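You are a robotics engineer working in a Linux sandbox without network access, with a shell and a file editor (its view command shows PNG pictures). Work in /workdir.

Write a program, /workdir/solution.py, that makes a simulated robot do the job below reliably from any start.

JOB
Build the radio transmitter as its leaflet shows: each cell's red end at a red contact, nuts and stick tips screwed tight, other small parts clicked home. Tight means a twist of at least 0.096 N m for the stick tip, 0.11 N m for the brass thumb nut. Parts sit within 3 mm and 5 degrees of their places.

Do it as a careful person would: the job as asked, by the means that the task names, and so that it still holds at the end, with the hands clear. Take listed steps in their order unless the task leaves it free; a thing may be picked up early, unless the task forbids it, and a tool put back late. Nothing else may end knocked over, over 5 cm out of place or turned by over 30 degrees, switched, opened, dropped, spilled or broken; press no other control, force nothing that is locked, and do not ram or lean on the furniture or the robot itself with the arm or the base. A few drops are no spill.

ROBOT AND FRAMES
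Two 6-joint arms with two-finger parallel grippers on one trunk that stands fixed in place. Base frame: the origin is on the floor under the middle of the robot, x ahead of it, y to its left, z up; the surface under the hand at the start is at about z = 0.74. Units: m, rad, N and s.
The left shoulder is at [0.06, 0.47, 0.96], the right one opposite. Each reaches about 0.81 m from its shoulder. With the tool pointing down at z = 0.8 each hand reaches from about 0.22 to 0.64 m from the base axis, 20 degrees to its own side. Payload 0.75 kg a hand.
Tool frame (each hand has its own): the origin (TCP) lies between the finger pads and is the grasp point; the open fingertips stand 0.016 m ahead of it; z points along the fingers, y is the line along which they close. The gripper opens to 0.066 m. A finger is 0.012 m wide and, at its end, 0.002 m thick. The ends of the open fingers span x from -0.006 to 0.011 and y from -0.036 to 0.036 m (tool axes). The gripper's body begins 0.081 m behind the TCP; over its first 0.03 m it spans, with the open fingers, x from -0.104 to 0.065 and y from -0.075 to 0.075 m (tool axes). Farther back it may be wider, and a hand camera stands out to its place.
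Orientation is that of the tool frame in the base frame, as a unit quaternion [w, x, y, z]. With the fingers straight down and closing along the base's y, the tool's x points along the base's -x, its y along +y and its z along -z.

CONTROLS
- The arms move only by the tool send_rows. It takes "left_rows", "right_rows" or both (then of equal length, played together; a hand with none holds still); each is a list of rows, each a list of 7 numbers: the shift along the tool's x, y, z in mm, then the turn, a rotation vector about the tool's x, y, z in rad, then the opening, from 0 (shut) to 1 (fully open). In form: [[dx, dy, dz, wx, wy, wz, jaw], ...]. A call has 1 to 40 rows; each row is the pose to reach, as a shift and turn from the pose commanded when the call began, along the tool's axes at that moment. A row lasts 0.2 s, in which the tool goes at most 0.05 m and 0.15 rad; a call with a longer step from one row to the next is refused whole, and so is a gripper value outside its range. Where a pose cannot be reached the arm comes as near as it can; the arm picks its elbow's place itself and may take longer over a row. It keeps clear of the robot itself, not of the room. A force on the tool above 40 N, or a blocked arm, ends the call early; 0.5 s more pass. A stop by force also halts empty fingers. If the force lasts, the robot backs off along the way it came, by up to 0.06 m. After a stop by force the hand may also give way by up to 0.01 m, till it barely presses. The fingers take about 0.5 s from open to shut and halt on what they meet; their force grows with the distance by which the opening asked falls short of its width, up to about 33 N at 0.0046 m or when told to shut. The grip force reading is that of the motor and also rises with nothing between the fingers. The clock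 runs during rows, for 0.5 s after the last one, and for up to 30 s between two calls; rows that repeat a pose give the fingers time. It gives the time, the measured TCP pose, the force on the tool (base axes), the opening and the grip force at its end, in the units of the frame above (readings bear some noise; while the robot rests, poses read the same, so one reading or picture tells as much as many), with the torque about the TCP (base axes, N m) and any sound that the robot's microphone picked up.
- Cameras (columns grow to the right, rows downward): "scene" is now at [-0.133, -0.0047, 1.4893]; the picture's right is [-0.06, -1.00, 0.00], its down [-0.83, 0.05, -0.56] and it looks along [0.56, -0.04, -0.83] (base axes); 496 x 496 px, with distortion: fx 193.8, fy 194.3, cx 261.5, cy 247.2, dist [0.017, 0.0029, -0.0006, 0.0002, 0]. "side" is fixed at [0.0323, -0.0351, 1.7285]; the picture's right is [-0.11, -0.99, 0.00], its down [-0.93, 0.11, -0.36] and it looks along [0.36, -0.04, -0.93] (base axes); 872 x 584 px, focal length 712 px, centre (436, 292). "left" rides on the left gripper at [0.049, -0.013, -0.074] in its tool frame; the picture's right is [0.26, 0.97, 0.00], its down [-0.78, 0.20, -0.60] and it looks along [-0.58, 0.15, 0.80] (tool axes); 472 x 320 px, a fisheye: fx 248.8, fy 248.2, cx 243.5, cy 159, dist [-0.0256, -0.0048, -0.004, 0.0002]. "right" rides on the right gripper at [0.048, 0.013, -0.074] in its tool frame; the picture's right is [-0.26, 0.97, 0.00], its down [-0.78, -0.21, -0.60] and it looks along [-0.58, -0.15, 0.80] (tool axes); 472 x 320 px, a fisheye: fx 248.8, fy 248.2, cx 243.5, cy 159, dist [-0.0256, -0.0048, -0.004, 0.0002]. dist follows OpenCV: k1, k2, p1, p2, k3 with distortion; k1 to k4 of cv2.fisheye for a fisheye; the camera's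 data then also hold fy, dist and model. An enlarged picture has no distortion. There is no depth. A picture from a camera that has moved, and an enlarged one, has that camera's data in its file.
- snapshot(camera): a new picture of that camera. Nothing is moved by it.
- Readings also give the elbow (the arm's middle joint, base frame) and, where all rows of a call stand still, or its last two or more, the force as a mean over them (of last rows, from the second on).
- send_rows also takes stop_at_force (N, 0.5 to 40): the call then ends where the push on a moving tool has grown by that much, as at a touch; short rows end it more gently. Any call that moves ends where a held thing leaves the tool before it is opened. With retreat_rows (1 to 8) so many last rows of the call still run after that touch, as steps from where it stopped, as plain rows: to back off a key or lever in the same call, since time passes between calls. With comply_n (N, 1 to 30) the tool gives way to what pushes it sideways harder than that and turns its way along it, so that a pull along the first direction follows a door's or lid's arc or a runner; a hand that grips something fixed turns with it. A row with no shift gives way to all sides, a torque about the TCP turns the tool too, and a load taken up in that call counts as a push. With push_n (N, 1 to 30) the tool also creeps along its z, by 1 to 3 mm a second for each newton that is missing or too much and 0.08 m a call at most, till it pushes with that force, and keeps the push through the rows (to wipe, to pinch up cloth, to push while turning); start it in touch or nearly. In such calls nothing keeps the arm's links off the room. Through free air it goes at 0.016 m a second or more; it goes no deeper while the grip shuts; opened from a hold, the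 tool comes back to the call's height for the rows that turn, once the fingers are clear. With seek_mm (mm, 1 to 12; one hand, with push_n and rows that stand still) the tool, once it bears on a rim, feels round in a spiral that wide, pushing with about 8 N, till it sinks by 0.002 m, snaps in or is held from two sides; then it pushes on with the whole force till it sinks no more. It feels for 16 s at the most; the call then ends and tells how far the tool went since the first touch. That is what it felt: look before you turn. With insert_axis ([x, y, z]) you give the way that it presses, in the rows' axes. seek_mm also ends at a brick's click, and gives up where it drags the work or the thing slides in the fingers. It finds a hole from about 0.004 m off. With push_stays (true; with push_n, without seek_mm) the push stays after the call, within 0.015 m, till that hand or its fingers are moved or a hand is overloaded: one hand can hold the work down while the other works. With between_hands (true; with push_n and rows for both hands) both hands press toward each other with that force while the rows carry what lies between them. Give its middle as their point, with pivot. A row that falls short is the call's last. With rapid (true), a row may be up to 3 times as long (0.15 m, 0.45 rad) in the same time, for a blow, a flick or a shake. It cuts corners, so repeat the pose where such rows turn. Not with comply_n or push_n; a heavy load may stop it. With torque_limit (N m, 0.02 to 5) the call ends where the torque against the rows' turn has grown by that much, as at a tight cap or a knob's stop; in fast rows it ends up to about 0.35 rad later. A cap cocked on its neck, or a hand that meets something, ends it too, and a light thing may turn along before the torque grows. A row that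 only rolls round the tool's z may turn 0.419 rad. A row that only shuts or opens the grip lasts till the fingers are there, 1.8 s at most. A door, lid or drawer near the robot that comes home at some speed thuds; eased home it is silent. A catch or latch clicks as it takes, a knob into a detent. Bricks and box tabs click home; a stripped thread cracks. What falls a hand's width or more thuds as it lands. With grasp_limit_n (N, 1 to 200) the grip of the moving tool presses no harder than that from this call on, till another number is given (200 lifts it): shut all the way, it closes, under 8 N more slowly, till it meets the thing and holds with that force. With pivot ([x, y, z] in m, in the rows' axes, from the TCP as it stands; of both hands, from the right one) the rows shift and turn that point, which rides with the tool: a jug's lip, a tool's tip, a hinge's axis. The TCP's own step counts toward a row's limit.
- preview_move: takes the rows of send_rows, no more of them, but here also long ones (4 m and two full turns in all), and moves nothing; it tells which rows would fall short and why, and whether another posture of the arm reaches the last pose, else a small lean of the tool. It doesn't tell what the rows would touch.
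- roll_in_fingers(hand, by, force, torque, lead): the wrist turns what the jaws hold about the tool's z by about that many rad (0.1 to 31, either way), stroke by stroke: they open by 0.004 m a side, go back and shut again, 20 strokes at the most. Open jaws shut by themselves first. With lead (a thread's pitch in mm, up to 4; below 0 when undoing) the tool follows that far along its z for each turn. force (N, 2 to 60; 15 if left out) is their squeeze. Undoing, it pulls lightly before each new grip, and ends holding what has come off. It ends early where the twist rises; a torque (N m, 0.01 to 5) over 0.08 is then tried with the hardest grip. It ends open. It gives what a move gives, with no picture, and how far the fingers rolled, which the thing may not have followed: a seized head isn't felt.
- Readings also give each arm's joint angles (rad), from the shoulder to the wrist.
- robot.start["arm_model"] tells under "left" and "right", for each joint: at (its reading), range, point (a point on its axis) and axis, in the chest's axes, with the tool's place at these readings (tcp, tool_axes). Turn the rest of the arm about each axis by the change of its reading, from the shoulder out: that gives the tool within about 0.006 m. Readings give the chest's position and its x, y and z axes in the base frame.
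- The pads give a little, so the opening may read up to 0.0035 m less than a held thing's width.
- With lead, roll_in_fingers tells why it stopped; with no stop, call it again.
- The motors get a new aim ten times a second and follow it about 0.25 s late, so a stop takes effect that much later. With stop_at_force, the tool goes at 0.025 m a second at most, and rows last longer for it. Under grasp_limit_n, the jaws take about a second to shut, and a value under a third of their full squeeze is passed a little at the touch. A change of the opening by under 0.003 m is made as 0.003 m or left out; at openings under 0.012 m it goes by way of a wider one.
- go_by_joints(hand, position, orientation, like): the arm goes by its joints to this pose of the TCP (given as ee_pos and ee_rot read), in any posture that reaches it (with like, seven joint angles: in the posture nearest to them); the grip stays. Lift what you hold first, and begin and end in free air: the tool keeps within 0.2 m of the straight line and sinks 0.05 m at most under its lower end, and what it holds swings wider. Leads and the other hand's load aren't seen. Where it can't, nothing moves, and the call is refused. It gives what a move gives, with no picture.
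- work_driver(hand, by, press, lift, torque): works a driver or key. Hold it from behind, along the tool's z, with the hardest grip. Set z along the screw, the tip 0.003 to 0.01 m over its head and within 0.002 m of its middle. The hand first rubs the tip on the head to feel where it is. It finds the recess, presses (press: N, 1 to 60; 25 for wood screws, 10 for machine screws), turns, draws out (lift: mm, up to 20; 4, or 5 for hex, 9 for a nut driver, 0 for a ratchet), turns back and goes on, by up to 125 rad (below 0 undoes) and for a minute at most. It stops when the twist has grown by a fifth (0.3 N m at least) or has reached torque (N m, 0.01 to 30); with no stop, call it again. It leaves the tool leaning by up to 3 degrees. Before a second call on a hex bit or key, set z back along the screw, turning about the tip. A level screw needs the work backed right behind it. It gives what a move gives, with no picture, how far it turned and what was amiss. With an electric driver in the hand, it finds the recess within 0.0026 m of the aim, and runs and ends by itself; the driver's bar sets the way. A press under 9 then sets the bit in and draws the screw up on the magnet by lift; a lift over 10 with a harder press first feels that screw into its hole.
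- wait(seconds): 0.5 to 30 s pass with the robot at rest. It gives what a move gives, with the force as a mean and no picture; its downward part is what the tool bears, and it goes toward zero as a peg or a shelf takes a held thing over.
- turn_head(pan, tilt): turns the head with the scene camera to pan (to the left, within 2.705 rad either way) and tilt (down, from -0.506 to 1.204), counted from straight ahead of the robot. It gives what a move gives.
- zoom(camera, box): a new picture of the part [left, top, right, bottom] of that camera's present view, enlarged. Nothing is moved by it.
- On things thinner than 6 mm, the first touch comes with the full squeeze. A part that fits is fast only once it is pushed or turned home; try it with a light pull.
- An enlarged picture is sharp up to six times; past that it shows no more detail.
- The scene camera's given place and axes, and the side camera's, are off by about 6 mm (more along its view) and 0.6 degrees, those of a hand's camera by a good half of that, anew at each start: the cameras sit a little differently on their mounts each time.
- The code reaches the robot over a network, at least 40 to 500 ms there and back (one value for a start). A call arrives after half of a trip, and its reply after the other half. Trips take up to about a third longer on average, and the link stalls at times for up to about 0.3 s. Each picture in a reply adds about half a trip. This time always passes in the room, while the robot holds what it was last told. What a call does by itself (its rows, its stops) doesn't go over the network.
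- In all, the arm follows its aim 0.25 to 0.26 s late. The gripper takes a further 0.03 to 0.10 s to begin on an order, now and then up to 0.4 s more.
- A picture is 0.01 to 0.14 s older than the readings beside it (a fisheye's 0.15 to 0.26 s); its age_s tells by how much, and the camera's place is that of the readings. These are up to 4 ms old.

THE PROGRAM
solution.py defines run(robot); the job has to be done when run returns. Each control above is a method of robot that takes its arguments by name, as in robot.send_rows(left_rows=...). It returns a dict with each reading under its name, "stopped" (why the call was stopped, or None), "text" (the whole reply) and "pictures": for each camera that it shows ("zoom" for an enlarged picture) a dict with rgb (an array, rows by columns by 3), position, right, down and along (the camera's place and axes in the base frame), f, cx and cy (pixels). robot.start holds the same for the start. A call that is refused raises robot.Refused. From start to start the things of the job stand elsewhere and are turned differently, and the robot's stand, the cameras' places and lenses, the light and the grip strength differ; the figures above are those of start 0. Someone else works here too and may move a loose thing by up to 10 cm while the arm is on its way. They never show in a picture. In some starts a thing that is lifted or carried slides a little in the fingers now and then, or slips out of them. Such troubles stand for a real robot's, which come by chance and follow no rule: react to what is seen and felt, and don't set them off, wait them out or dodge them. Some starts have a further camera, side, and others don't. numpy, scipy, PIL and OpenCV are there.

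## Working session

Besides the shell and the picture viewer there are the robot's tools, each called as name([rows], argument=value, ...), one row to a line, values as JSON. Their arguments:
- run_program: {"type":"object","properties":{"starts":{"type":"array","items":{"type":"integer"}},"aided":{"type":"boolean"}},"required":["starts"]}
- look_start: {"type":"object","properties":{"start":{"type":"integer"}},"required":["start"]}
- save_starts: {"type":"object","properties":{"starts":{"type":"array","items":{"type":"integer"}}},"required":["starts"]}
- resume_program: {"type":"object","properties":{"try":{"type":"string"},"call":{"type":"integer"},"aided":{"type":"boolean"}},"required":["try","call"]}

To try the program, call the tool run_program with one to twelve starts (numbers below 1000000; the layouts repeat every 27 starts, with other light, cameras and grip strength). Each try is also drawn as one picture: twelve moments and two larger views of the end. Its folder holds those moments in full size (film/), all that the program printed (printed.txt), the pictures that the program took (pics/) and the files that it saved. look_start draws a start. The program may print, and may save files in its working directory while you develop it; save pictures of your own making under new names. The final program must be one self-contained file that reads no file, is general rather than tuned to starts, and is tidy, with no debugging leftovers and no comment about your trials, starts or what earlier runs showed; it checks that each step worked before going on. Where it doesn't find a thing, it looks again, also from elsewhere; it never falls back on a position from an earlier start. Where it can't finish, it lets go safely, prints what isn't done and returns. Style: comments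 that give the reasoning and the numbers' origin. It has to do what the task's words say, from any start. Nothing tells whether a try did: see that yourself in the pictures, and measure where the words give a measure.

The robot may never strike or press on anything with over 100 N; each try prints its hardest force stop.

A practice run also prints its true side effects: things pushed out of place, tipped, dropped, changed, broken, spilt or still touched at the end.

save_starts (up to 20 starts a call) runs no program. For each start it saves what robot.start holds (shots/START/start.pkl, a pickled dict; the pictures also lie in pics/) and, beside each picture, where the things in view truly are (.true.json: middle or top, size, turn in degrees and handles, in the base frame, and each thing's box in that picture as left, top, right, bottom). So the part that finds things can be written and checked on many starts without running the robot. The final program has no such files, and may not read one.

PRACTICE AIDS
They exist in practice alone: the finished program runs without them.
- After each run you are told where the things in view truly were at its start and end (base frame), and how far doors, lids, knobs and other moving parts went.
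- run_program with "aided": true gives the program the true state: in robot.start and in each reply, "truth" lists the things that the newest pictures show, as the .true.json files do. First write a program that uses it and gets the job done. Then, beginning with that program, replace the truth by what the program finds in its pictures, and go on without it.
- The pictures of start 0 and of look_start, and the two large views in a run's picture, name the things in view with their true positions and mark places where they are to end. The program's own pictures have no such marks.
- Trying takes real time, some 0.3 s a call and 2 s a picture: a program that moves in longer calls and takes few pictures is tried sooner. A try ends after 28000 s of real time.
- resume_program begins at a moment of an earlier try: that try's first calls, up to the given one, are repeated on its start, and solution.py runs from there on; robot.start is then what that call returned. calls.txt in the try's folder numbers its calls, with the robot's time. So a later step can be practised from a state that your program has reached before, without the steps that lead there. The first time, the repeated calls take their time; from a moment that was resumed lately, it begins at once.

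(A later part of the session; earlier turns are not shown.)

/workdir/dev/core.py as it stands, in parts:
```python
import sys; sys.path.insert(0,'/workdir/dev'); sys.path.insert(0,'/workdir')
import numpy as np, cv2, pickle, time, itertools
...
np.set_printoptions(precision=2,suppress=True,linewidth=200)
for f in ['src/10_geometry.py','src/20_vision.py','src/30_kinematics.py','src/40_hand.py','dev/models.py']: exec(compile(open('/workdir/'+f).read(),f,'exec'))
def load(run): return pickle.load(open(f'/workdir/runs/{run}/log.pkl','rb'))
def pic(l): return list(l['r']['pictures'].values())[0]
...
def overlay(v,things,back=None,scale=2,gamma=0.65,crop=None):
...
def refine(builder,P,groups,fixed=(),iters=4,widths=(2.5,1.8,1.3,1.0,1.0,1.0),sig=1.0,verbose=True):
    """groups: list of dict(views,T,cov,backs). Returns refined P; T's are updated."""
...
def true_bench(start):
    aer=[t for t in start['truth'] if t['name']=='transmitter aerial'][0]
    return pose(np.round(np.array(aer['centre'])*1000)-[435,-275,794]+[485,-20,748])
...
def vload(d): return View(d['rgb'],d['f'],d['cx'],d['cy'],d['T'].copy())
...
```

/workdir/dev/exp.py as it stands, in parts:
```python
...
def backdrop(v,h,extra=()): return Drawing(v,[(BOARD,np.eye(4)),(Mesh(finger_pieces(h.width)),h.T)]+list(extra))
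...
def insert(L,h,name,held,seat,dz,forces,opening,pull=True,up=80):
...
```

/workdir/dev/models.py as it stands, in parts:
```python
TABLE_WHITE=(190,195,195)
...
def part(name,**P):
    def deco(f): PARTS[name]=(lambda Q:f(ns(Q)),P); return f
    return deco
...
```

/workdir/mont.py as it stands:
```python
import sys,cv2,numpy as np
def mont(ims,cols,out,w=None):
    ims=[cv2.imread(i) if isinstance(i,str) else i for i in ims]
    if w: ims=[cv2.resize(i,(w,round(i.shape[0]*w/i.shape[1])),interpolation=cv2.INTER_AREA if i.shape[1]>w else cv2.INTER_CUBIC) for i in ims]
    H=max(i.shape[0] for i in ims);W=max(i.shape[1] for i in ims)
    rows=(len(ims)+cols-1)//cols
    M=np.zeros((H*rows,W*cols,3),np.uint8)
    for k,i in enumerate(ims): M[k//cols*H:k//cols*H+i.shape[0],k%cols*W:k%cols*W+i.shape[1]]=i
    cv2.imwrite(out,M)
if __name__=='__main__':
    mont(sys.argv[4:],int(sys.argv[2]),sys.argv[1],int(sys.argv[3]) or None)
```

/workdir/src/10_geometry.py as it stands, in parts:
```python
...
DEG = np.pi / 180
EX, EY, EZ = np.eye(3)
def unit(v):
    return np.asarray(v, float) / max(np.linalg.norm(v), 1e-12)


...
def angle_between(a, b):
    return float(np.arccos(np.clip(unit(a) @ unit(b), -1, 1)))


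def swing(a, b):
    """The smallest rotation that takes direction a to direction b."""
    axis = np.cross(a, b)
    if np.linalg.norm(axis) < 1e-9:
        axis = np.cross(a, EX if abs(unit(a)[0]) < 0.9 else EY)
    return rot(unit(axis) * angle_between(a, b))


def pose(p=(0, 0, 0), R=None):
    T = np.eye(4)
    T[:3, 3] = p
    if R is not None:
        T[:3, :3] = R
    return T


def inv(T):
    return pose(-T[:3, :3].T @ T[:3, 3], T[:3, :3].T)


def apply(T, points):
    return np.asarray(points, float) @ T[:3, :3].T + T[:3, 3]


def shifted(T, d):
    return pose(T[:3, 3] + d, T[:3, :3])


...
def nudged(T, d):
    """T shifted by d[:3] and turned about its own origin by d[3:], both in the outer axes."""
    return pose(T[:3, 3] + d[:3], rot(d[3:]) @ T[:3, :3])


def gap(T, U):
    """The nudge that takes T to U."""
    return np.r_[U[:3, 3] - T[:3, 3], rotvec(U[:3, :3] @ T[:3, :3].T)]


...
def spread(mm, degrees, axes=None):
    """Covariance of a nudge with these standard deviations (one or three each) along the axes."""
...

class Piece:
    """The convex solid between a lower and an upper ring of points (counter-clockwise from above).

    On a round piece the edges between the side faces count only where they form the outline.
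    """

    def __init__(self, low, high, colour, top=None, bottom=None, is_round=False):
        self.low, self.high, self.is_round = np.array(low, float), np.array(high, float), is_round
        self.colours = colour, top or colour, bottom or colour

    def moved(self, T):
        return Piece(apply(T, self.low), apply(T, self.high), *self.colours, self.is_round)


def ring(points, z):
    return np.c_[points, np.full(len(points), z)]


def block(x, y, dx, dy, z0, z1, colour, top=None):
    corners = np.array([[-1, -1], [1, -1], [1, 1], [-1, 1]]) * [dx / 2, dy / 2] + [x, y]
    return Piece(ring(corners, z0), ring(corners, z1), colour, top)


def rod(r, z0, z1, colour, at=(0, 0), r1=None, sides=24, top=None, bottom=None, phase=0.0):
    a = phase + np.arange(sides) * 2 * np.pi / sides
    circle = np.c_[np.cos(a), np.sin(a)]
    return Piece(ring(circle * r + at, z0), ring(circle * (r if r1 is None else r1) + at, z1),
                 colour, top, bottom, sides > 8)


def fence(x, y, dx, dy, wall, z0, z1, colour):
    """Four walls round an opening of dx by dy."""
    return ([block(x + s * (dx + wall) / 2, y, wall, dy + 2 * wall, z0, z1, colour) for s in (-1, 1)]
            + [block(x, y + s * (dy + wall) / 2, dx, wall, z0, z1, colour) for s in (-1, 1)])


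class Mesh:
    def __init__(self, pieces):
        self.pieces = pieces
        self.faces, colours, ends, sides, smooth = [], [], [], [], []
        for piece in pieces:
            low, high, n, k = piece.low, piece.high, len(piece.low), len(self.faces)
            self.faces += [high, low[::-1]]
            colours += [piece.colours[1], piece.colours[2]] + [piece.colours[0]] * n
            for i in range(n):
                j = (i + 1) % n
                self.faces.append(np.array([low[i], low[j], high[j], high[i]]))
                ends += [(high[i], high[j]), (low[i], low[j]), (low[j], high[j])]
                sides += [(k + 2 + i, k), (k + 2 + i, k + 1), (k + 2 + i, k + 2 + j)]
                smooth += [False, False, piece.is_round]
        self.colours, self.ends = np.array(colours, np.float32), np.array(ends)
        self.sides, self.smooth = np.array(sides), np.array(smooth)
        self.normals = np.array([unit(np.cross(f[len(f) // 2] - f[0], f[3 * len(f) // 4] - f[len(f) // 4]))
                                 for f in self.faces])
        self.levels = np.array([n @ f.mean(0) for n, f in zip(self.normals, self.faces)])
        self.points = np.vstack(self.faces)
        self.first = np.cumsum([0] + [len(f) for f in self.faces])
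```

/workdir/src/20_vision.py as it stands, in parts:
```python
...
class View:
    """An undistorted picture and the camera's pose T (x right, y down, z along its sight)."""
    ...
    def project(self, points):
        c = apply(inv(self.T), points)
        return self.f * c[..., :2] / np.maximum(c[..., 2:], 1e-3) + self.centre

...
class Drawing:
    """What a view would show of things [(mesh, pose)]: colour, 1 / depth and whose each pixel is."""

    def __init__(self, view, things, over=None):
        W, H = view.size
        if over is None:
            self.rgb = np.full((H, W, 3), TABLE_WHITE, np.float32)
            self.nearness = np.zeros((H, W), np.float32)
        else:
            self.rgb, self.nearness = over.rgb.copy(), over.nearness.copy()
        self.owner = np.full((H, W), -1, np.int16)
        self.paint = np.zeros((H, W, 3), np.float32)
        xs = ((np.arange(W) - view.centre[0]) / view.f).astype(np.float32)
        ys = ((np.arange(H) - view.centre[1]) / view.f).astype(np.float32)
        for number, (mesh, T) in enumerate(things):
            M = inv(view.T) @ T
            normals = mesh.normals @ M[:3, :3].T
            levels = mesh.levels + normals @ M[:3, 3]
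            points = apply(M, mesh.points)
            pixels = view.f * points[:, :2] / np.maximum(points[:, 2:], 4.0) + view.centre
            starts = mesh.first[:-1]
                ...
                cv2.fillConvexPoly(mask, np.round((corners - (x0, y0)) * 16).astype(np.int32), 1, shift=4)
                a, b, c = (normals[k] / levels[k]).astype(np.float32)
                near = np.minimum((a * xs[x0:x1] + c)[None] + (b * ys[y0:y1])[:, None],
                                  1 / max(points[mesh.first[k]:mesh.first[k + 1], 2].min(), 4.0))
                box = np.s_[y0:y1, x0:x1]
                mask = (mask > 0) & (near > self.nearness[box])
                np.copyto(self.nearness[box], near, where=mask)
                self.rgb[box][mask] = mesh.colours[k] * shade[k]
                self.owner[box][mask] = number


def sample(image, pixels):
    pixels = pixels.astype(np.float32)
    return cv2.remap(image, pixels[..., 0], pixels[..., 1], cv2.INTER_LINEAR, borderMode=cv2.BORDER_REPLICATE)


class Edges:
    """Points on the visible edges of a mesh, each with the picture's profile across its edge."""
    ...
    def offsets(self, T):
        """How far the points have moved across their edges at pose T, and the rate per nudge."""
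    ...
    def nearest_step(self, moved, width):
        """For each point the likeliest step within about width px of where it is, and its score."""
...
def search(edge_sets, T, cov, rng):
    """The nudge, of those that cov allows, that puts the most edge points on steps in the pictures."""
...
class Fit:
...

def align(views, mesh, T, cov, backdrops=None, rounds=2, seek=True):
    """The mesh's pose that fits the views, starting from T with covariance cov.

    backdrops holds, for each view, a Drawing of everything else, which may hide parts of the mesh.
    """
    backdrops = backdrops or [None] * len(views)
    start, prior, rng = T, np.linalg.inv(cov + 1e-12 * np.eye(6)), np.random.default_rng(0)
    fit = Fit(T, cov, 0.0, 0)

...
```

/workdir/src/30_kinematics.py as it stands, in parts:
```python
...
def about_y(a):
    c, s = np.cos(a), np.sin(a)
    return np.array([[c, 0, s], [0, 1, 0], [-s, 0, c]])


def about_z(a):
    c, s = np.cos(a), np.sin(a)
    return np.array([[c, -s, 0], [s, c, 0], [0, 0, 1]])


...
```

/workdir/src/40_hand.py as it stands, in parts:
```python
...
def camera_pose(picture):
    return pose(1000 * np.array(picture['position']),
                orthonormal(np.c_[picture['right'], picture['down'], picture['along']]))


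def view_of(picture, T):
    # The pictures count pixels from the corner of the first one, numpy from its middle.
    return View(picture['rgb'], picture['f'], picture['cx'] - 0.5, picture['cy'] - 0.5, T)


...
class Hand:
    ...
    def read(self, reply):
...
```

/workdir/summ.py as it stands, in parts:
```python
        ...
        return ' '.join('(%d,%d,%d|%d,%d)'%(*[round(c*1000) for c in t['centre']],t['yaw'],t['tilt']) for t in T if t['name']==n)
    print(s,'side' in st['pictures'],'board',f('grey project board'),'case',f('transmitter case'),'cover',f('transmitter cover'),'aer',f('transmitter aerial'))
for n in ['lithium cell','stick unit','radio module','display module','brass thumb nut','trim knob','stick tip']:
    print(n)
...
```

View /tmp/m1.png

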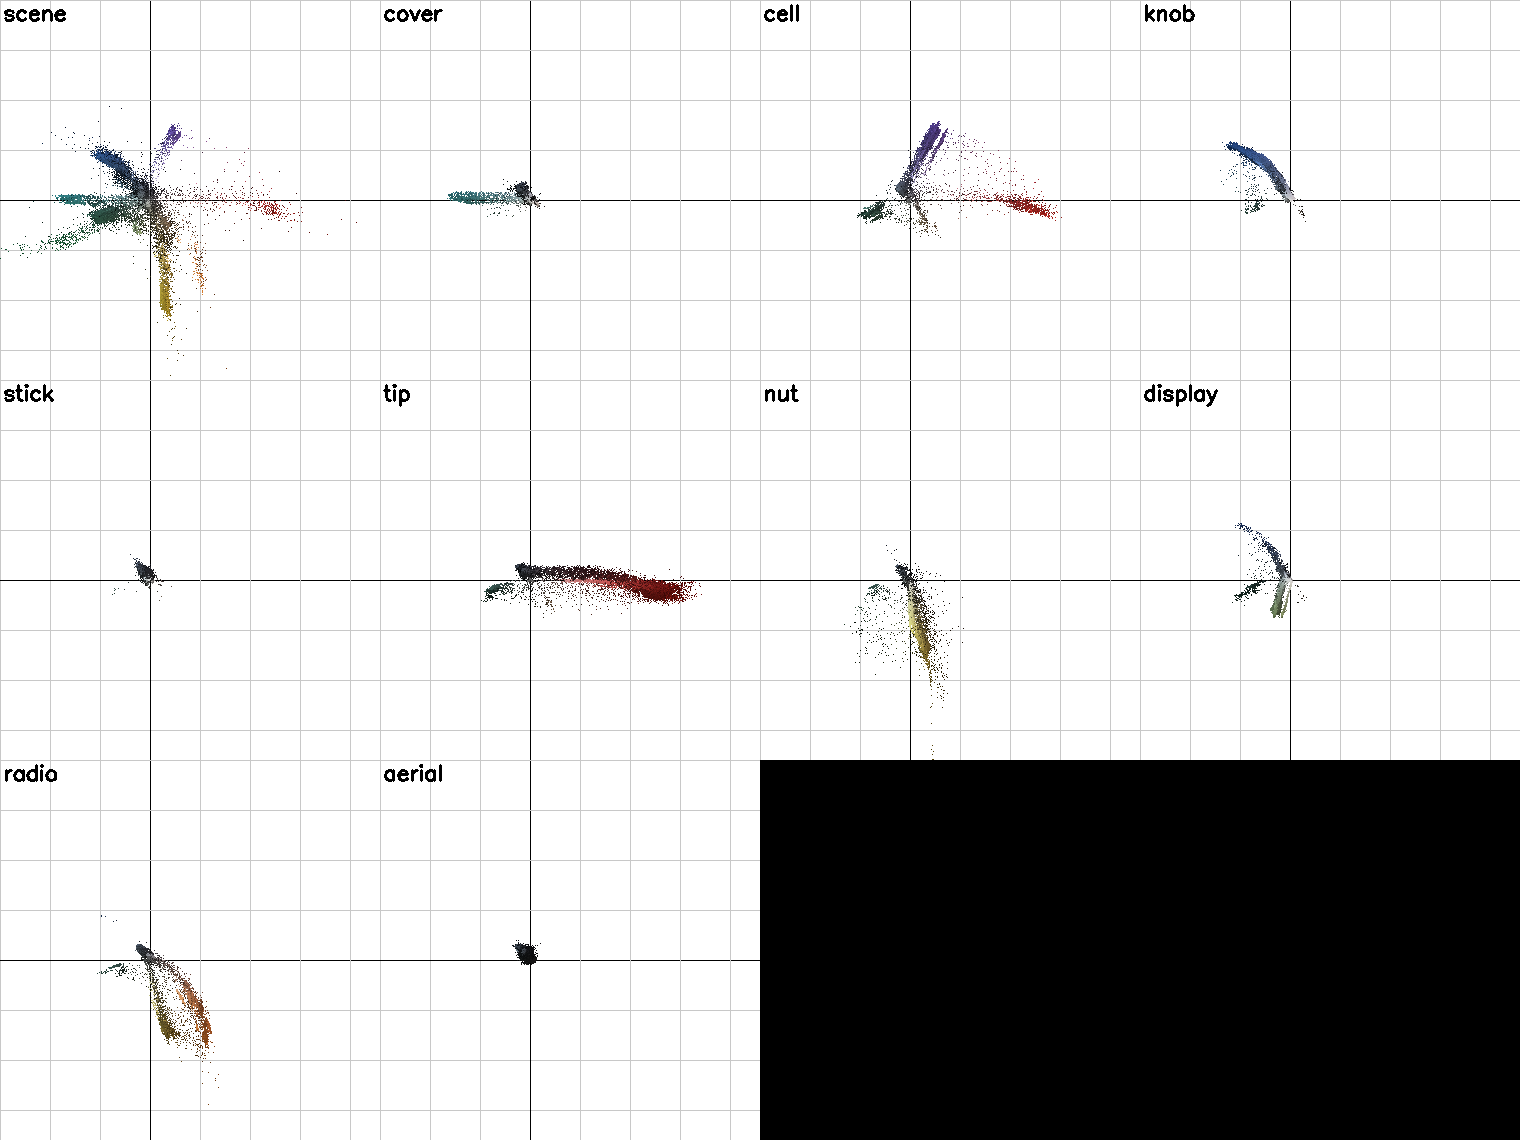

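```bash
cd /workdir; mkdir -p old; cp -r src dev old/; 
cat > src/00_head.py <<'E'
"""Builds the radio transmitter kit with two arms, in the order of its leaflet.

The head camera finds the board, the case and the loose parts. Each hand camera first measures, on
the case, where its own arm truly is, and then measures each part before and after it is gripped.
A planner picks the hand and the grip, and sets a part down in between where it has to be turned
over or handed across. Parts are seated by feel, and every step is checked in a picture.
"""

import itertools
from dataclasses import dataclass

import cv2
import numpy as np
from scipy.spatial.transform import Rotation
E
python3 - <<'E'
s=open('src/10_geometry.py').read()
s=s.replace('''class Piece:
    """The convex solid between a lower and an upper ring of points (counter-clockwise from above).

    On a round piece the edges between the side faces count only where they form the outline.
    """

    def __init__(self, low, high, colour, top=None, bottom=None, is_round=False):
        self.low, self.high, self.is_round = np.array(low, float), np.array(high, float), is_round
        self.colours = colour, top or colour, bottom or colour

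    def moved(self, T):
        return Piece(apply(T, self.low), apply(T, self.high), *self.colours, self.is_round)
''','''# The kit's colours, as the cameras show them on a level face.
PAINTS = dict(table=(190, 195, 195), board=(112, 128, 148), wood=(140, 105, 60), mat=(55, 115, 95),
              black=(52, 54, 62), hole=(25, 26, 30), metal=(170, 175, 185), white=(235, 238, 240),
              green=(45, 125, 75), teal=(50, 145, 145), lime=(180, 215, 160), blue=(70, 118, 205),
              purple=(125, 85, 200), red=(190, 40, 40), orange=(250, 165, 95), gold=(205, 180, 70),
              brass=(150, 120, 45), bore=(70, 60, 30))
PAINT = {name: number for number, name in enumerate(PAINTS)}


class Piece:
    """The convex solid between a lower and an upper ring of points (counter-clockwise from above).

    On a round piece the edges between the side faces count only where they form the outline.
    """

    def __init__(self, low, high, colour, top=None, bottom=None, is_round=False):
        self.low, self.high, self.is_round = np.array(low, float), np.array(high, float), is_round
        self.colours = colour, top or colour, bottom or colour
''')
s=s.replace('''def block(x, y, dx, dy, z0, z1, colour, top=None):
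    corners = np.array([[-1, -1], [1, -1], [1, 1], [-1, 1]]) * [dx / 2, dy / 2] + [x, y]
    return Piece(ring(corners, z0), ring(corners, z1), colour, top)
''','''def oblong(x, y, dx, dy, z):
    return ring(np.array([[-1, -1], [1, -1], [1, 1], [-1, 1]]) * [dx / 2, dy / 2] + [x, y], z)


def block(x, y, dx, dy, z0, z1, colour, top=None):
    return Piece(oblong(x, y, dx, dy, z0), oblong(x, y, dx, dy, z1), colour, top)
''')
s=s.replace("self.colours, self.ends = np.array(colours, np.float32), np.array(ends)","self.paints, self.ends = np.array([PAINT[c] for c in colours]), np.array(ends)\n        self.colours = np.array([PAINTS[c] for c in colours], np.float32)")
open('src/10_geometry.py','w').write(s)
s=open('src/20_vision.py').read()
s=s.replace('''            self.rgb = np.full((H, W, 3), TABLE_WHITE, np.float32)
            self.nearness = np.zeros((H, W), np.float32)
        else:
            self.rgb, self.nearness = over.rgb.copy(), over.nearness.copy()
        self.owner = np.full((H, W), -1, np.int16)
        self.paint = np.zeros((H, W, 3), np.float32)
''','''            self.rgb = np.full((H, W, 3), PAINTS['table'], np.float32)
            self.nearness, self.paint = np.zeros((H, W), np.float32), np.full((H, W), PAINT['table'], np.uint8)
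        else:
            self.rgb, self.nearness, self.paint = over.rgb.copy(), over.nearness.copy(), over.paint.copy()
        self.owner = np.full((H, W), -1, np.int16)
''')
s=s.replace('''                self.owner[box][mask] = number''','''                self.paint[box][mask] = mesh.paints[k]
                self.owner[box][mask] = number''')
s=s.replace('colour, 1 / depth and whose each pixel is','colour, paint, 1 / depth and whose each pixel is')
open('src/20_vision.py','w').write(s)
E
cat > src/15_kit.py <<'E'
# ----------------------------------------------------------------------------------------------
# The kit. Sizes are measured in hand-camera pictures, to about 0.3 mm. The bench frame has its
# origin on the board's top under the case's middle, x towards the leaflet and y to the left.
# A part's own frame has its origin in the middle of its underside, z up as it is fitted.
# ----------------------------------------------------------------------------------------------

TABLE = -8.0                                # the board is this thick
BOARD_X, BOARD_Y = (-200, 140), (-300, 300)


def board_pieces():
    pieces = [block(-30, 0, 340, 600, TABLE + 1, 0, 'wood', top='board'),
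              block(-33, 0, 376, 624, TABLE, TABLE + 1, 'mat')]
    pieces += fence(-50, -255, 17, 17, 6, 0, 12, 'black')           # holds the aerial
    pieces += fence(-145, -60, 7.4, 31.4, 9, 0, 8, 'black')         # for the display
    for y in (-150, -195):                                          # for the stick tips
        pieces += fence(-165, y, 15, 15, 4, 0, 5, 'black')
    return pieces + [block(x + a * 11, 215 + b * 20, 3, 7, 0, 5, 'black')       # cradles for the cells
                     for x in (-170, -125) for a in (-1, 1) for b in (-1, 1)]


def case_pieces():
    pieces = [block(0, 0, 132, 190, 0, 5.5, 'black'), block(15, 0, 84, 46, 5.5, 5.6, 'green')]
    pieces += fence(0, 0, 120, 178.3, 2.1, 5.5, 11.4, 'black')      # the rim that centres the cover
    pieces += fence(42, 0, 25, 37, 2.1, 5.6, 11.5, 'black')         # the radio's socket
    pieces += fence(-12, 0, 8, 32, 1.6, 5.6, 23, 'black') + [block(-12, 0, 8, 32, 5.6, 16, 'hole')]     # the display's
    for s in (1, -1):
        pieces += fence(6, s * 52, 47, 47, 2.2, 5.5, 11.5, 'black')                     # a stick unit's
        pot, stud, y = (51, s * 48), (6, s * 84), s * 41
        pieces += [rod(4.9, 5.5, 27.4, 'black', pot), rod(6.5, 27.4, 33.6, 'green', pot),
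                   rod(2.9, 33.6, 50.4, 'metal', pot),
                   rod(4.35, 5.5, 37, 'brass', stud, sides=6, phase=np.pi / 6), rod(2.4, 37, 47.8, 'metal', stud)]
        # A cell's bay: its bed, a red contact at the -y end, a black one, and four clips.
        pieces += [block(-44, y, 13.9, 66.5, 5.5, 8.6, 'black'), block(-44, y - 34.6, 17.5, 2.65, 5.5, 21.4, 'red'),
                   block(-44, y + 34.6, 17.5, 2.65, 5.5, 21.4, 'black')]
        pieces += [block(-44 + a * 10.9, y + b * 25, 2, 7.5, 5.5, 17.9, 'black') for a in (1, -1) for b in (1, -1)]
    return pieces


def cover_pieces():
    """Holes are drawn as thin dark discs."""
    pieces = [block(0, 0, 132, 190, 0, 34, 'metal', top='white'), block(10, 0, 20, 12, 34, 50, 'black'),
              block(-47, 0, 21.7, 167, 34, 34.05, 'teal'), block(-12, 0, 18.3, 37.2, 34, 34.05, 'black'),
              rod(4.9, 34, 34.05, 'hole', (42, 0), sides=12)]
    for s in (1, -1):
        pieces += [rod(19.8, 34, 34.05, 'black', (6, s * 52), sides=32), rod(3, 34, 34.05, 'black', (6, s * 84), sides=12),
                   rod(4.4, 34, 34.05, 'hole', (51, s * 48), sides=12)]
    return pieces


def finger_pieces(opening):
    """The fingers in the tool frame: wedges that thicken towards the gripper's body."""
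    def section(s, x0, x1, inner, outer, z):
        return oblong((x0 + x1) / 2, s * (opening + inner + outer) / 2, x1 - x0, outer - inner, z)

    return [piece for s in (1, -1) for piece in (
        Piece(section(s, -17, 18, 2.5, 27, -36), section(s, -1.5, 9, 0, 2.2, 16), 'black'),
        Piece(section(s, -25, 22, 5, 42, -81), section(s, -17, 18, 2.5, 27, -36), 'black'))]


BOARD, CASE = Mesh(board_pieces()), Mesh(case_pieces())
SHAPES = dict(
    cell=[rod(9, 0, 52, 'purple', bottom='metal'), rod(9, 52, 64.6, 'red', top='metal')],
    stick=[block(0, 0, 46, 46, 0, 29.5, 'black'), rod(18.3, 29.5, 34.5, 'metal', top='white', sides=32),
           rod(15.5, 34.5, 34.6, 'black', sides=32), rod(2.8, 34.5, 49.5, 'black', sides=12),
           rod(2.2, 49.5, 57, 'metal', sides=12)],
    radio=[Piece(oblong(0, 0, 21, 33, 0), oblong(0, 0, 24, 36, 1.5), 'orange'), block(0, 0, 24, 36, 1.5, 16, 'orange'),
           rod(3.8, 16, 35, 'gold', sides=12), rod(2.4, 35, 43, 'gold', sides=12)],
    display=[block(0, 0, 6, 30, 0, 7, 'black'), block(0, 0, 24, 42, 7, 8.6, 'blue'),
             block(0, 0, 21.4, 39.4, 8.6, 19, 'metal', top='white'), block(0, 0, 17, 36, 19, 19.05, 'lime')],
    cover=cover_pieces(),
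    nut=[rod(6, 0, 3.5, 'gold'), rod(9.85, 3.5, 13, 'gold'), rod(2.8, 13, 13.05, 'bore', sides=12),
         rod(3.6, -0.05, 0, 'bore', sides=12)],
    knob=[rod(9, 0, 15, 'blue'), rod(6.4, 15, 15.2, 'metal'), rod(3, -0.05, 0, 'hole', sides=12)],
    tip=[rod(6.3, 0, 8, 'red'), rod(6.6, 8, 20, 'red'), rod(2.8, -0.05, 0, 'hole', sides=12)],
    aerial=[rod(6.4, 0, 26, 'black'), rod(6.4, 26, 34, 'black', r1=4.5), rod(4.5, 34, 91, 'black', r1=3.8)])
E
cat > src/25_finding.py <<'E'
# ----------------------------------------------------------------------------------------------
# Finding a part by its colours, in any attitude, before its edges give the exact pose.
# ----------------------------------------------------------------------------------------------

# Each colour is a ray in the plane of log(R / G) and log(B / G): its bearing and half width in
# degrees, and the distance from grey at which it begins. The grey-blue board lies 0.2 along 'blue'.
HUES = dict(purple=(72, 22, 0.24), red=(0, 16, 0.4), orange=(-44, 21, 0.33), gold=(-79, 14, 0.2),
            lime=(-112, 17, 0.13), green=(-158, 14, 0.5), teal=(176, 11, 0.28), blue=(130, 22, 0.33))


def ramp(x, low, high):
    return np.clip((x - low) / (high - low), 0, 1)


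def colour_maps(view, backdrop=None):
    """How well each pixel fits each paint, from 0 to 1."""
    log = np.log(view.smooth + 12)
    a, b = log[..., 0] - log[..., 1], log[..., 2] - log[..., 1]
    bearing, strength, light = np.arctan2(b, a) / DEG, np.hypot(a, b), view.smooth.mean(2)
    maps = {name: ramp(np.abs((bearing - middle + 180) % 360 - 180), half + 3, half - 3) * ramp(strength, 0.8 * least, 1.2 * least)
            for name, (middle, half, least) in HUES.items()}
    plain = 1 - np.max(list(maps.values()), axis=0)
    # Exposure varies, so dark and bright are judged against the board.
    board = (strength < 0.3) & (b - a > 0.08)
    if backdrop is not None and np.sum(board & (backdrop.paint == PAINT['board'])) > 2000:
        board &= backdrop.paint == PAINT['board']
    light = light / (np.percentile(light[board], 60) if board.sum() > 500 else light.mean())
    maps.update(black=plain * ramp(light, 0.8, 0.6), white=plain * (0.4 + 0.6 * ramp(light, 1.05, 1.35)),
                hole=ramp(light, 0.7, 0.4), metal=0.6 * plain)
    return maps


def ground(points):
    """The height of the board or table under each point."""
    on = ((points[..., 0] > BOARD_X[0]) & (points[..., 0] < BOARD_X[1])
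          & (points[..., 1] > BOARD_Y[0]) & (points[..., 1] < BOARD_Y[1]))
    return np.where(on, 0.0, TABLE)


class Looks:
    """A part from 160 sides: for each, points spread evenly over its outline's area, and their paints."""

    def __init__(self, mesh, points=110):
        low, high = mesh.points.min(0), mesh.points.max(0)
        self.middle, self.radius = (low + high) / 2, np.linalg.norm(mesh.points - (low + high) / 2, axis=1).max()
        z, a = np.linspace(-0.994, 0.994, 160), np.arange(160) * np.pi * (3 - np.sqrt(5))
        self.sides = np.c_[np.sqrt(1 - z ** 2) * np.cos(a), np.sqrt(1 - z ** 2) * np.sin(a), z]
        corners = np.unique(mesh.points.round(1), axis=0)
        self.corners = corners[np.unique((corners @ self.sides.T).argmax(0))] - self.middle
        self.points, self.paints, self.areas, rng = [], [], [], np.random.default_rng(0)
        view = View(np.zeros((64, 64, 3)), 31 * 1000 / self.radius, 31.5, 31.5, None)
        for side in self.sides:
            view.T = pose(self.middle + 1000 * side, swing(EZ, -side))
            drawing = Drawing(view, [(mesh, np.eye(4))])
            rows, columns = np.nonzero(drawing.owner >= 0)
            self.areas.append(len(rows) * (self.radius / 31) ** 2)
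            some = ((np.arange(points) + rng.random(points)) * len(rows) / points).astype(int)
            rows, columns = rows[some], columns[some]
            rays = np.c_[(np.c_[columns, rows] - view.centre) / view.f, np.ones(points)]
            self.points.append(apply(view.T, rays / drawing.nearness[rows, columns][:, None]) - self.middle)
            self.paints.append(drawing.paint[rows, columns])
        self.points, self.areas = np.array(self.points, np.float32), np.array(self.areas)
        self.used, paints = np.unique(self.paints, return_inverse=True)
        self.paints = paints.reshape(len(self.sides), points)


class Evidence:
    """What one view says for and against a part at a given pose near a point."""

    def __init__(self, view, maps, backdrop, looks, near):
        self.view, self.looks = view, looks
        depth = apply(inv(view.T), near)[2]
        self.scale = view.f / depth
        half = int(self.scale * (looks.radius + 25))
        middle = np.clip(np.round(view.project(near)).astype(int), 0, np.array(view.size) - 1)
        self.corner = np.maximum(middle - half, 0)
        box = np.s_[self.corner[1]:middle[1] + half + 1, self.corner[0]:middle[0] + half + 1]
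        hidden = backdrop.nearness[box] > 1 / max(depth - looks.radius, 10)
        self.gains = []
        for paint in looks.used:
            name = list(PAINTS)[paint]
            gain = 2 * maps[name][box] - 1 if name in maps else np.zeros(hidden.shape, np.float32)
            # The colour of a known thing is no sign of the part, nor is the lack of it behind one.
            known = cv2.dilate((backdrop.paint[box] == paint).astype(np.uint8), np.ones((5, 5))) > 0
            self.gains.append(np.where(hidden, 0, np.where(known, np.minimum(gain, 0), gain)).astype(np.float32))
        self.blur(0.3)

    def blur(self, mm):
        self.blurred = np.pad([cv2.GaussianBlur(g, (0, 0), mm * self.scale) for g in self.gains], ((0, 0), (1, 1), (1, 1)))

    def weigh(self, middles, turns):
        """For many poses: the mean gain over the outline, and its area."""
        view, looks = self.view, self.looks
        side = (np.einsum('nij,ni->nj', turns, view.T[:3, 3] - middles) @ looks.sides.T).argmax(1)
        to_camera = (view.T[:3, :3].T @ turns).astype(np.float32)
        c = looks.points[side] @ to_camera.transpose(0, 2, 1) + apply(inv(view.T), middles)[:, None].astype(np.float32)
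        pixels = (view.f * c[..., :2] / c[..., 2:] + (view.centre - self.corner + 1.5)).astype(np.int32)
        rows, columns = (np.clip(pixels[..., 1 - k], 0, self.blurred.shape[1 + k] - 1) for k in (0, 1))
        return self.blurred[looks.paints[side], rows, columns].mean(1), looks.areas[side]


def colour_merit(evidence, middles, turns):
    """The share of a typical outline that is rightly coloured, less the share that is wrongly so."""
    looks = evidence[0].looks
    merit = np.mean([np.multiply(*e.weigh(middles, turns)) for e in evidence], axis=0) / looks.areas.mean()
    # A loose part rests on the board or the table, or on a holder's wall a few mm above.
    corners = looks.corners @ turns.transpose(0, 2, 1) + middles[:, None]
    clear = (corners[..., 2] - ground(corners)).min(1)
    return merit - 0.004 * np.minimum(clear + 1, 0) ** 2 - 0.001 * np.maximum(clear - 1, 0) ** 2


def colour_poses(evidence, near, doubt, symmetry, most=3):
    """The distinct poses that best explain the colours round a point, best first, with their merits."""
    looks, rng = evidence[0].looks, np.random.default_rng(0)
    turns = np.concatenate([Rotation.random(1500, random_state=0).as_matrix(),
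                            [about_z(a) @ about_y(b) @ about_z(c) for a in np.arange(24) * 15 * DEG
                             for b, c in ((0, 0), (0, 0), (np.pi / 2, 0), (np.pi / 2, np.pi / 2)) for _ in range(5)]])
    middles = near + rng.normal(size=(len(turns), 3)) * 0.5 * doubt
    if len(evidence) == 1:
        # One view tells no distance; the part lies where the line of sight sets it on the ground.
        sight = unit(near - evidence[0].view.T[:3, 3])
        middles += np.outer(ground(middles) - (turns[:, 2] @ looks.corners.T).min(1) - middles[:, 2], sight / sight[2])
    keep = 60
    for step in (1.0, 0.8, 0.6, 0.45, 0.35, 0.25, 0.18, 0.12, 0.08):
        for e in evidence:
            e.blur(max(0.5 * step * doubt, 0.3))
        merit = colour_merit(evidence, middles, turns)
        # Each line of descent goes on by itself, so that different attitudes stay in the race.
        best = np.argsort(-merit)[:keep] if step == 1 else merit.reshape(-1, 20).argmax(1) + 20 * np.arange(len(merit) // 20)
        best = best[np.argsort(-merit[best])[:keep]]
        found, keep = (middles[best], turns[best], merit[best]), max(int(0.8 * keep), 16)
        jolt = rng.normal(size=(len(best), 20, 6)) * step * rng.uniform(0.2, 1, (len(best), 20, 1))
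        jolt[:, 0] = 0
        middles = (found[0][:, None] + 0.8 * doubt * jolt[..., :3]).reshape(-1, 3)
        turns = Rotation.from_rotvec(0.3 * jolt[..., 3:].reshape(-1, 3)).as_matrix() @ np.repeat(found[1], 20, 0)
    poses = []
    for middle, turn, merit in zip(*found):
        T = pose(middle - turn @ looks.middle, turn)
        if all(mismatch(T, other, symmetry)[1] > 25 * DEG for other, _ in poses):
            poses.append((T, merit))
    return poses[:most]


def nearest_twin(T, like, symmetry):
    """Of the poses that look the same as T (symmetry: how many per turn about z, 0 if round), the one nearest to like."""
    R = T[:3, :3].T @ like[:3, :3]
    spin = np.arctan2(R[1, 0] - R[0, 1], R[0, 0] + R[1, 1])
    if symmetry:
        spin = np.round(spin * symmetry / (2 * np.pi)) * 2 * np.pi / symmetry
    return T @ pose(R=about_z(spin))


def mismatch(T, U, symmetry):
    """The distance and the angle between two poses of a part."""
    g = gap(nearest_twin(T, U, symmetry), U)
    return np.linalg.norm(g[:3]), np.linalg.norm(g[3:])
E
cat > dev/core2.py <<'E'
import sys,glob,pickle,time; sys.path.insert(0,'/workdir/dev'); sys.path.insert(0,'/workdir')
for _f in sorted(glob.glob('/workdir/src/*.py')): exec(compile(open(_f).read(),_f,'exec'))
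_s=open('/workdir/dev/core.py').read(); exec(_s[_s.index('def load(run)'):])
from mont import mont
np.set_printoptions(precision=2,suppress=True,linewidth=200)
SHORT={'brass thumb nut':'nut','display module':'display','lithium cell':'cell','radio module':'radio','stick tip':'tip','stick unit':'stick','transmitter aerial':'aerial','transmitter cover':'cover','trim knob':'knob'}
E
cat > /tmp/a.py <<'E'
import sys; sys.path.insert(0,'/workdir/dev')
from core2 import *
MESH={k:Mesh(v) for k,v in SHAPES.items()}; t=time.time(); LOOKS={k:Looks(m) for k,m in MESH.items()}; print('looks',time.time()-t)
SYM=dict(cell=0,stick=4,radio=2,display=2,cover=1,nut=0,knob=0,tip=0,aerial=0)
ims=[]; rng=np.random.default_rng(0); res=[]
for f in sorted(glob.glob('runs/026_*')):
    out=[o for o in load(f[5:])['out'] if 'c' in o]
    for a,b in zip(out,out[1:]):
        if a['c'] is not b['c'] and not np.allclose(a['c'],b['c']): continue
        n=a['tag']; V=[vload(o['v']) for o in (a,b)]; K=[Drawing(v,[(BOARD,np.eye(4)),(CASE,np.eye(4)),(Mesh(finger_pieces(o['width'])),o['tool'])]) for v,o in zip(V,(a,b))]
        t=time.time(); near=a['c']+rng.normal(size=3)*2
        E=[Evidence(v,colour_maps(v,k),k,LOOKS[n],near) for v,k in zip(V,K)]
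        P=colour_poses(E,near,np.clip(LOOKS[n].radius/4,4,12),SYM[n]); t1=time.time()
        F=[align(V,MESH[n],T,spread(1.5,4),K) for T,m in P]; t2=time.time()
        res.append((f,n,a,b,F))
        k=int(np.argmax([(g.match-0.4)*g.count for g in F])); g=F[k]
        print(f[-2:],n,k,' '.join('%.2f/%.2f/%d/%d'%(m,g.match,g.count,angle_between(g.T[:3,2],EZ)/DEG) for (T,m),g in zip(P,F)),apply(g.T,LOOKS[n].middle)-a['c'],'%.1f %.1f'%(t1-t,t2-t1))
    if len(res)>30: break
E
python3 /tmp/a.py
```

```text
looks 1.9543280601501465
29 cover 0 0.78/0.95/1193/0 [-0.83  1.23 -0.15] 0.2 0.1
29 cell 0 1.01/0.72/332/82 [-0.41  0.51 -5.62] 0.2 0.0
29 cell 0 0.96/0.73/319/88 [-1.06  1.04 -1.5 ] 0.2 0.0
29 knob 0 0.29/0.62/304/12 [-0.57 -0.47  0.1 ] 0.2 0.0
29 stick 0 0.57/0.72/1012/1 0.48/0.46/1028/0 0.46/0.10/449/95 [1.39 0.56 1.13] 0.2 0.2
29 stick 1 0.86/0.21/480/104 0.84/0.36/468/104 0.83/0.22/556/101 [ 5.64  1.75 -8.57] 0.2 0.1
29 tip 0 0.97/0.60/240/89 0.95/0.45/232/92 [ 0.35 -0.24  0.32] 0.2 0.1
29 nut 0 0.95/0.66/310/20 0.92/0.47/319/31 0.90/0.30/420/155 [ 1.01 -0.05  0.46] 0.2 0.1
29 tip 0 0.67/0.56/133/4 [ 1.56  0.73 -0.02] 0.1 0.0
29 nut 0 0.88/0.71/283/5 0.88/0.15/270/57 [ 1.84 -0.4   1.06] 0.2 0.1
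29 display 0 0.72/0.79/1088/1 [ 0.41 -0.33  0.5 ] 0.3 0.1
29 radio 0 0.77/0.81/524/90 [ 1.7   0.64 -0.27] 0.2 0.0
29 aerial 0 0.35/0.47/214/0 [2.05 0.67 0.1 ] 0.1 0.0
39 cover 0 0.95/0.98/1191/0 [ 0.6  -0.01 -0.25] 0.2 0.1
39 cell 0 1.07/0.81/330/89 [ 0.52  0.88 -0.84] 0.2 0.0
39 knob 0 0.38/0.76/340/0 [ 0.23  0.74 -0.62] 0.2 0.0
39 cell 0 1.04/0.88/320/89 [ 0.79  0.26 -1.57] 0.2 0.0
39 display 2 0.70/0.64/978/13 0.65/0.78/1145/4 0.65/0.86/1036/2 [ 0.72 -0.23 -0.09] 0.3 0.2
39 stick 0 0.77/0.69/952/0 [-0.82  0.17  1.34] 0.2 0.1
39 tip 1 1.02/0.42/265/117 1.02/0.60/206/61 0.98/0.38/224/127 [-0.77  0.61 -0.5 ] 0.2 0.1
39 nut 1 0.68/0.19/274/61 0.67/0.22/272/59 0.63/0.19/290/74 [-2.67  0.57  2.18] 0.2 0.1
39 tip 0 0.48/0.74/123/1 [-1.65  0.2  -1.28] 0.2 0.0
39 knob 0 0.30/0.73/332/2 [-0.85 -0.29 -1.41] 0.2 0.0
39 nut 0 0.89/0.74/271/3 0.83/0.24/283/61 [-1.8  -0.5  -1.18] 0.2 0.1
39 radio 0 0.74/0.90/536/91 [-0.62  0.69  0.11] 0.2 0.0
39 aerial 1 0.73/0.16/235/134 0.64/0.23/247/159 [ 9.08 -2.33  0.68] 0.1 0.1
40 cover 0 0.75/0.97/1181/0 [2.36 0.39 0.48] 0.2 0.1
40 cell 0 0.99/0.73/319/89 [ 1.79  2.21 -0.56] 0.2 0.0
40 knob 0 0.47/0.72/336/1 [ 0.65  1.87 -1.21] 0.2 0.0
40 cell 0 1.01/0.82/320/89 [ 1.01  1.7  -1.43] 0.2 0.0
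40 display 0 0.62/0.92/1161/0 [ 0.94 -0.74  0.63] 0.3 0.1
40 stick 0 0.55/0.36/1071/14 0.54/0.08/486/90 0.47/0.15/478/114 [ 2.82 -2.13  4.85] 0.2 0.1
40 tip 1 0.93/0.70/170/92 0.91/0.70/197/84 [-0.03 -1.74 -0.15] 0.2 0.1
40 nut 2 0.84/0.19/279/61 0.82/0.20/249/51 0.82/0.59/273/10 [ 3.38 -1.52  4.02] 0.2 0.1
40 tip 1 0.93/0.36/206/77 0.93/0.49/225/96 0.89/0.46/243/104 [ 1.27 -1.43  1.19] 0.2 0.1
40 radio 0 0.77/0.46/515/93 0.75/0.44/487/95 0.66/0.42/345/98 [ 0.13 -2.34 -1.  ] 0.2 0.1
40 aerial 2 0.39/0.15/284/145 0.30/0.11/264/38 0.26/0.47/158/0 [ 3.   -2.48 -0.64] 0.1 0.1
```

```bash
cd /workdir; cat > /tmp/a.py <<'E'
import sys; sys.path.insert(0,'/workdir/dev')
from core2 import *
ims=[]
def classim(m):
    im=np.zeros(m['red'].shape+(3,),np.float32)
    for k in HUES: im+=m[k][...,None]*np.array(PAINTS[k])
    im+=(1-np.max([m[k] for k in HUES],0))[...,None]*128*(1-m['black'][...,None]+ramp(m['white'],0.4,1)[...,None])
    return np.clip(im,0,255).astype(np.uint8)[...,::-1]
for s,n,k in [(29,'knob',0),(29,'stick',2),(39,'aerial',0),(40,'stick',0),(40,'aerial',0),(39,'nut',0),(40,'nut',0),(40,'radio',0)]:
    out=[o for o in load('026_start%d'%s)['out'] if o['tag']==n][k:k+2]
    for o in out:
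        v=vload(o['v']); K=Drawing(v,[(BOARD,np.eye(4)),(CASE,np.eye(4)),(Mesh(finger_pieces(o['width'])),o['tool'])])
        ims+=[overlay(v,[(BOARD,np.eye(4))],None,1,1.0),classim(colour_maps(v,K))]
mont(ims,8,'/tmp/m1.png',200)
E
python3 /tmp/a.py
```

```text
(no output)
```

View /tmp/m1.png

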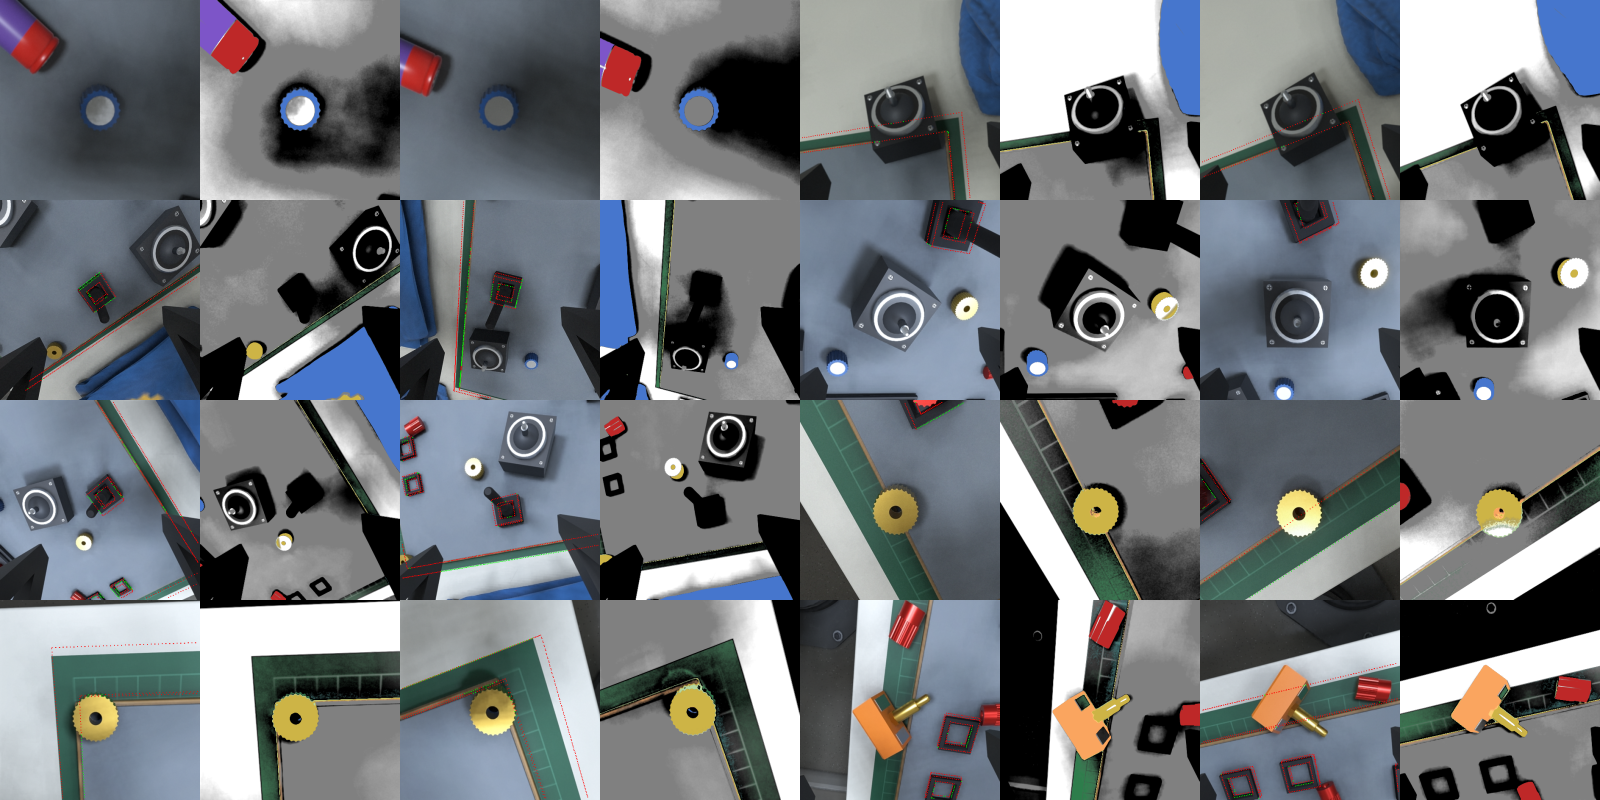

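```bash
cd /workdir; python3 - <<'E'
s=open('src/20_vision.py').read()
a=s.index("def align(")
s=s[:a]+'''def align(views, mesh, T, cov, backdrops=None, play=0.0, seek=True):
    """The mesh's pose that fits the views, starting from T with covariance cov.

    backdrops holds, for each view, a Drawing of everything else, which may hide parts of the mesh.
    Each camera may be about play mm off its given place.
    """
    backdrops = backdrops or [None] * len(views)
    start, prior, rng = T, np.linalg.inv(cov + 1e-12 * np.eye(6)), np.random.default_rng(0)
    slips, play = np.zeros((len(views), 3)), max(play, 1e-3)

    def edges(reach):
        found = [Edges(v, mesh, shifted(T, s), Drawing(v, [(mesh, shifted(T, s))], b), reach)
                 for v, b, s in zip(views, backdrops, slips)]
        return {k: e for k, e in enumerate(found) if e.count}

    sets = edges(7)
    if seek and sets:
        rates = np.vstack([e.offsets(T)[1] for e in sets.values()])
        doubt = np.sqrt(np.percentile(np.sum(rates @ (cov + spread(play, 0)) * rates, 1), 80))
        T = nudged(T, search(list(edges(int(np.clip(3 * doubt, 6, 60))).values()), T, cov, rng))
        if play > 0.1 and len(views) > 1:
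            for k, e in edges(int(np.clip(3 * play * np.abs(rates[:, :3]).max(), 6, 30))).items():
                slips[k] = search([e], T, spread(play, 0), rng)[:3]
        sets = edges(7)
    for widths in ((2.5, 1.8, 1.3, 1.0), (1.5, 1.0, 0.8, 0.8)):
        count = sum(e.count for e in sets.values())
        if count < 8:
            return Fit(start, cov, 0.0, 0)
        for width in widths:
            information = np.eye(6 + slips.size) / play ** 2
            information[:6, :6] = prior
            pull, hits = np.r_[prior @ gap(T, start), -slips.ravel() / play ** 2], 0
            for k, e in sets.items():
                moved, rate = e.offsets(shifted(T, slips[k]))
                rate = np.c_[rate, np.kron(np.eye(len(views))[k], rate[:, :3])]
                found, score = e.nearest_step(moved, width)
                weight = score / (1 + ((found - moved) / (0.7 * width)) ** 2) ** 2
                # Neighbouring points err together (blur, bevels), so each counts as 1.5 px of noise.
                information += rate.T * weight @ rate / 1.5 ** 2
                pull += rate.T @ (weight * (found - moved)) / 1.5 ** 2
                hits += np.sum((score > 0.35) & (np.abs(found - moved) < 1.3))
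            after = np.linalg.inv(information)
            step = after @ pull
            T, slips = nudged(T, step[:6]), slips + step[6:].reshape(-1, 3)
        if widths[0] > 2:
            sets = edges(7)
    return Fit(T, after[:6, :6], hits / count, count)


def mosaic(views, middle, size):
    """One view from several that were taken from the same place, looking at a point."""
    eye = views[0].T[:3, 3]
    along = unit(middle - eye)
    right = unit(np.cross(along, EZ))
    whole = View(np.zeros((size[1], size[0], 3), np.uint8), max(v.f for v in views), (size[0] - 1) / 2, (size[1] - 1) / 2,
                 pose(eye, np.c_[right, np.cross(along, right), along]))
    rays = np.dstack([*np.meshgrid(*((np.arange(n) - c) / whole.f for n, c in zip(size, whole.centre))), np.ones(size[::-1])])
    rgb, best = np.zeros(whole.rgb.shape), np.zeros(size[::-1])
    for view in views:
        pixels = view.project(apply(whole.T, 1000 * rays))
        inset = np.minimum(pixels, np.array(view.size) - 1 - pixels).min(2)
        rgb[inset > best], best = sample(view.rgb, pixels)[inset > best], np.maximum(inset, best)
    rgb[best == 0] = PAINTS['table']
    return View(rgb.astype(np.uint8), whole.f, *whole.centre, whole.T)
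'''
open('src/20_vision.py','w').write(s)
E
cat > /tmp/a.py <<'E'
import sys; sys.path.insert(0,'/workdir/dev')
from core2 import *
def B(P):
    P=type('P',(),P)
    o=[block((P.x0+P.x1)/2,0,P.x1-P.x0,2*P.y,TABLE+1,0,'wood',top='board'),block((P.mx0+P.mx1)/2,(P.my0+P.my1)/2,P.mx1-P.mx0,P.my1-P.my0,TABLE,TABLE+0.5,'mat')]
    o+=fence(P.ax,P.ay,17,17,P.aw,0,P.ah,'black')+fence(P.dx,P.dy,7.4,31.4,P.dw,0,P.dh,'black')
    for y in (P.ty0,P.ty1): o+=fence(P.tx,y,15,15,P.tw,0,P.th,'black')
    o+=[block(x+a*P.ca,P.cy+b*P.cb,P.cw,P.cl,0,P.ch,'black') for x in (P.cx0,P.cx1) for a in (-1,1) for b in (-1,1)]
    return o+case_pieces()
P=dict(x0=-200,x1=140,y=300,mx0=-220,mx1=150,my0=-309,my1=309,ax=-50,ay=-255,aw=6,ah=12,dx=-145,dy=-60,dw=9,dh=8,tx=-165,ty0=-150,ty1=-195,tw=4,th=5,cx0=-170,cx1=-125,ca=11,cy=215,cb=20,cw=3,cl=7,ch=5)
G=[]
for f in sorted(glob.glob('runs/026_*')):
    out=load(f[5:])['out']; bench=out[0]['bench']
    V=[view_of(o['pic'],inv(bench)@camera_pose(o['pic'])) for o in out if o['tag']=='zoom']
    v=mosaic(V,np.array([-35,0,10]),(1100,560))
    fit=align([v],CASE,np.eye(4),spread([12,12,8],1.0)); fit=align([v],Mesh(B(P)),fit.T,spread(3,0.5)); print(round(fit.match,2),gap(np.eye(4),fit.T)*[1,1,1,57,57,57])
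    G.append(dict(views=[v],T=fit.T,cov=spread(5,1),backs=[None]))
P=refine(B,P,G,iters=7,widths=(4,3,2,1.3,1,1),sig=3,verbose=False)
cv2.imwrite('/tmp/m1.png',overlay(G[4]['views'][0],[(Mesh(B(P)),G[4]['T'])],None,1.4,0.9))
E
python3 /tmp/a.py
```

```text
0.73 [-16.59  -7.29  -5.48  -0.32   0.86  -0.14]
0.73 [21.05 -3.54 -7.35 -0.03 -0.19 -0.24]
0.75 [ 2.78 -9.22 -5.68 -0.14  0.2  -0.04]
0.74 [  0.79 -16.12  -9.87  -0.26   0.31  -0.44]
0.72 [ 15.16  13.78 -11.35  -0.08   0.03   1.41]
0.74 [-1.96 -8.69 -8.38 -0.42  0.46 -0.44]
0.74 [ 8.48  8.31  5.43  0.07 -0.57  0.32]
0.73 [ 0.93  4.76 14.26 -0.19 -0.26  0.56]
0.74 [-5.54  5.95 10.37  0.12  0.15 -0.05]
0.73 [ -1.61   1.02 -11.42   0.56   0.44  -0.76]
x0=-200.43, x1=136.84(0.1), y=298.83(0.1), mx0=-219.89, mx1=148.83(0.1), my0=-309.71(0.1), my1=309.56(0.1), ax=-49.97(0.2), ay=-255.05(0.2), aw=5.97, ah=11.73(0.3), dx=-144.82(0.1), dy=-59.84(0.1), dw=9.22, dh=8.41(0.2), tx=-164.96(0.1), ty0=-149.86(0.1), ty1=-194.91(0.1), tw=3.87, th=5.03(0.3), cx0=-169.87(0.2), cx1=-124.95(0.2), ca=11.89(0.1), cy=215.01(0.2), cb=22.30(0.2), cw=3.79(0.3), cl=4.24(0.5), ch=4.70(0.4)
```

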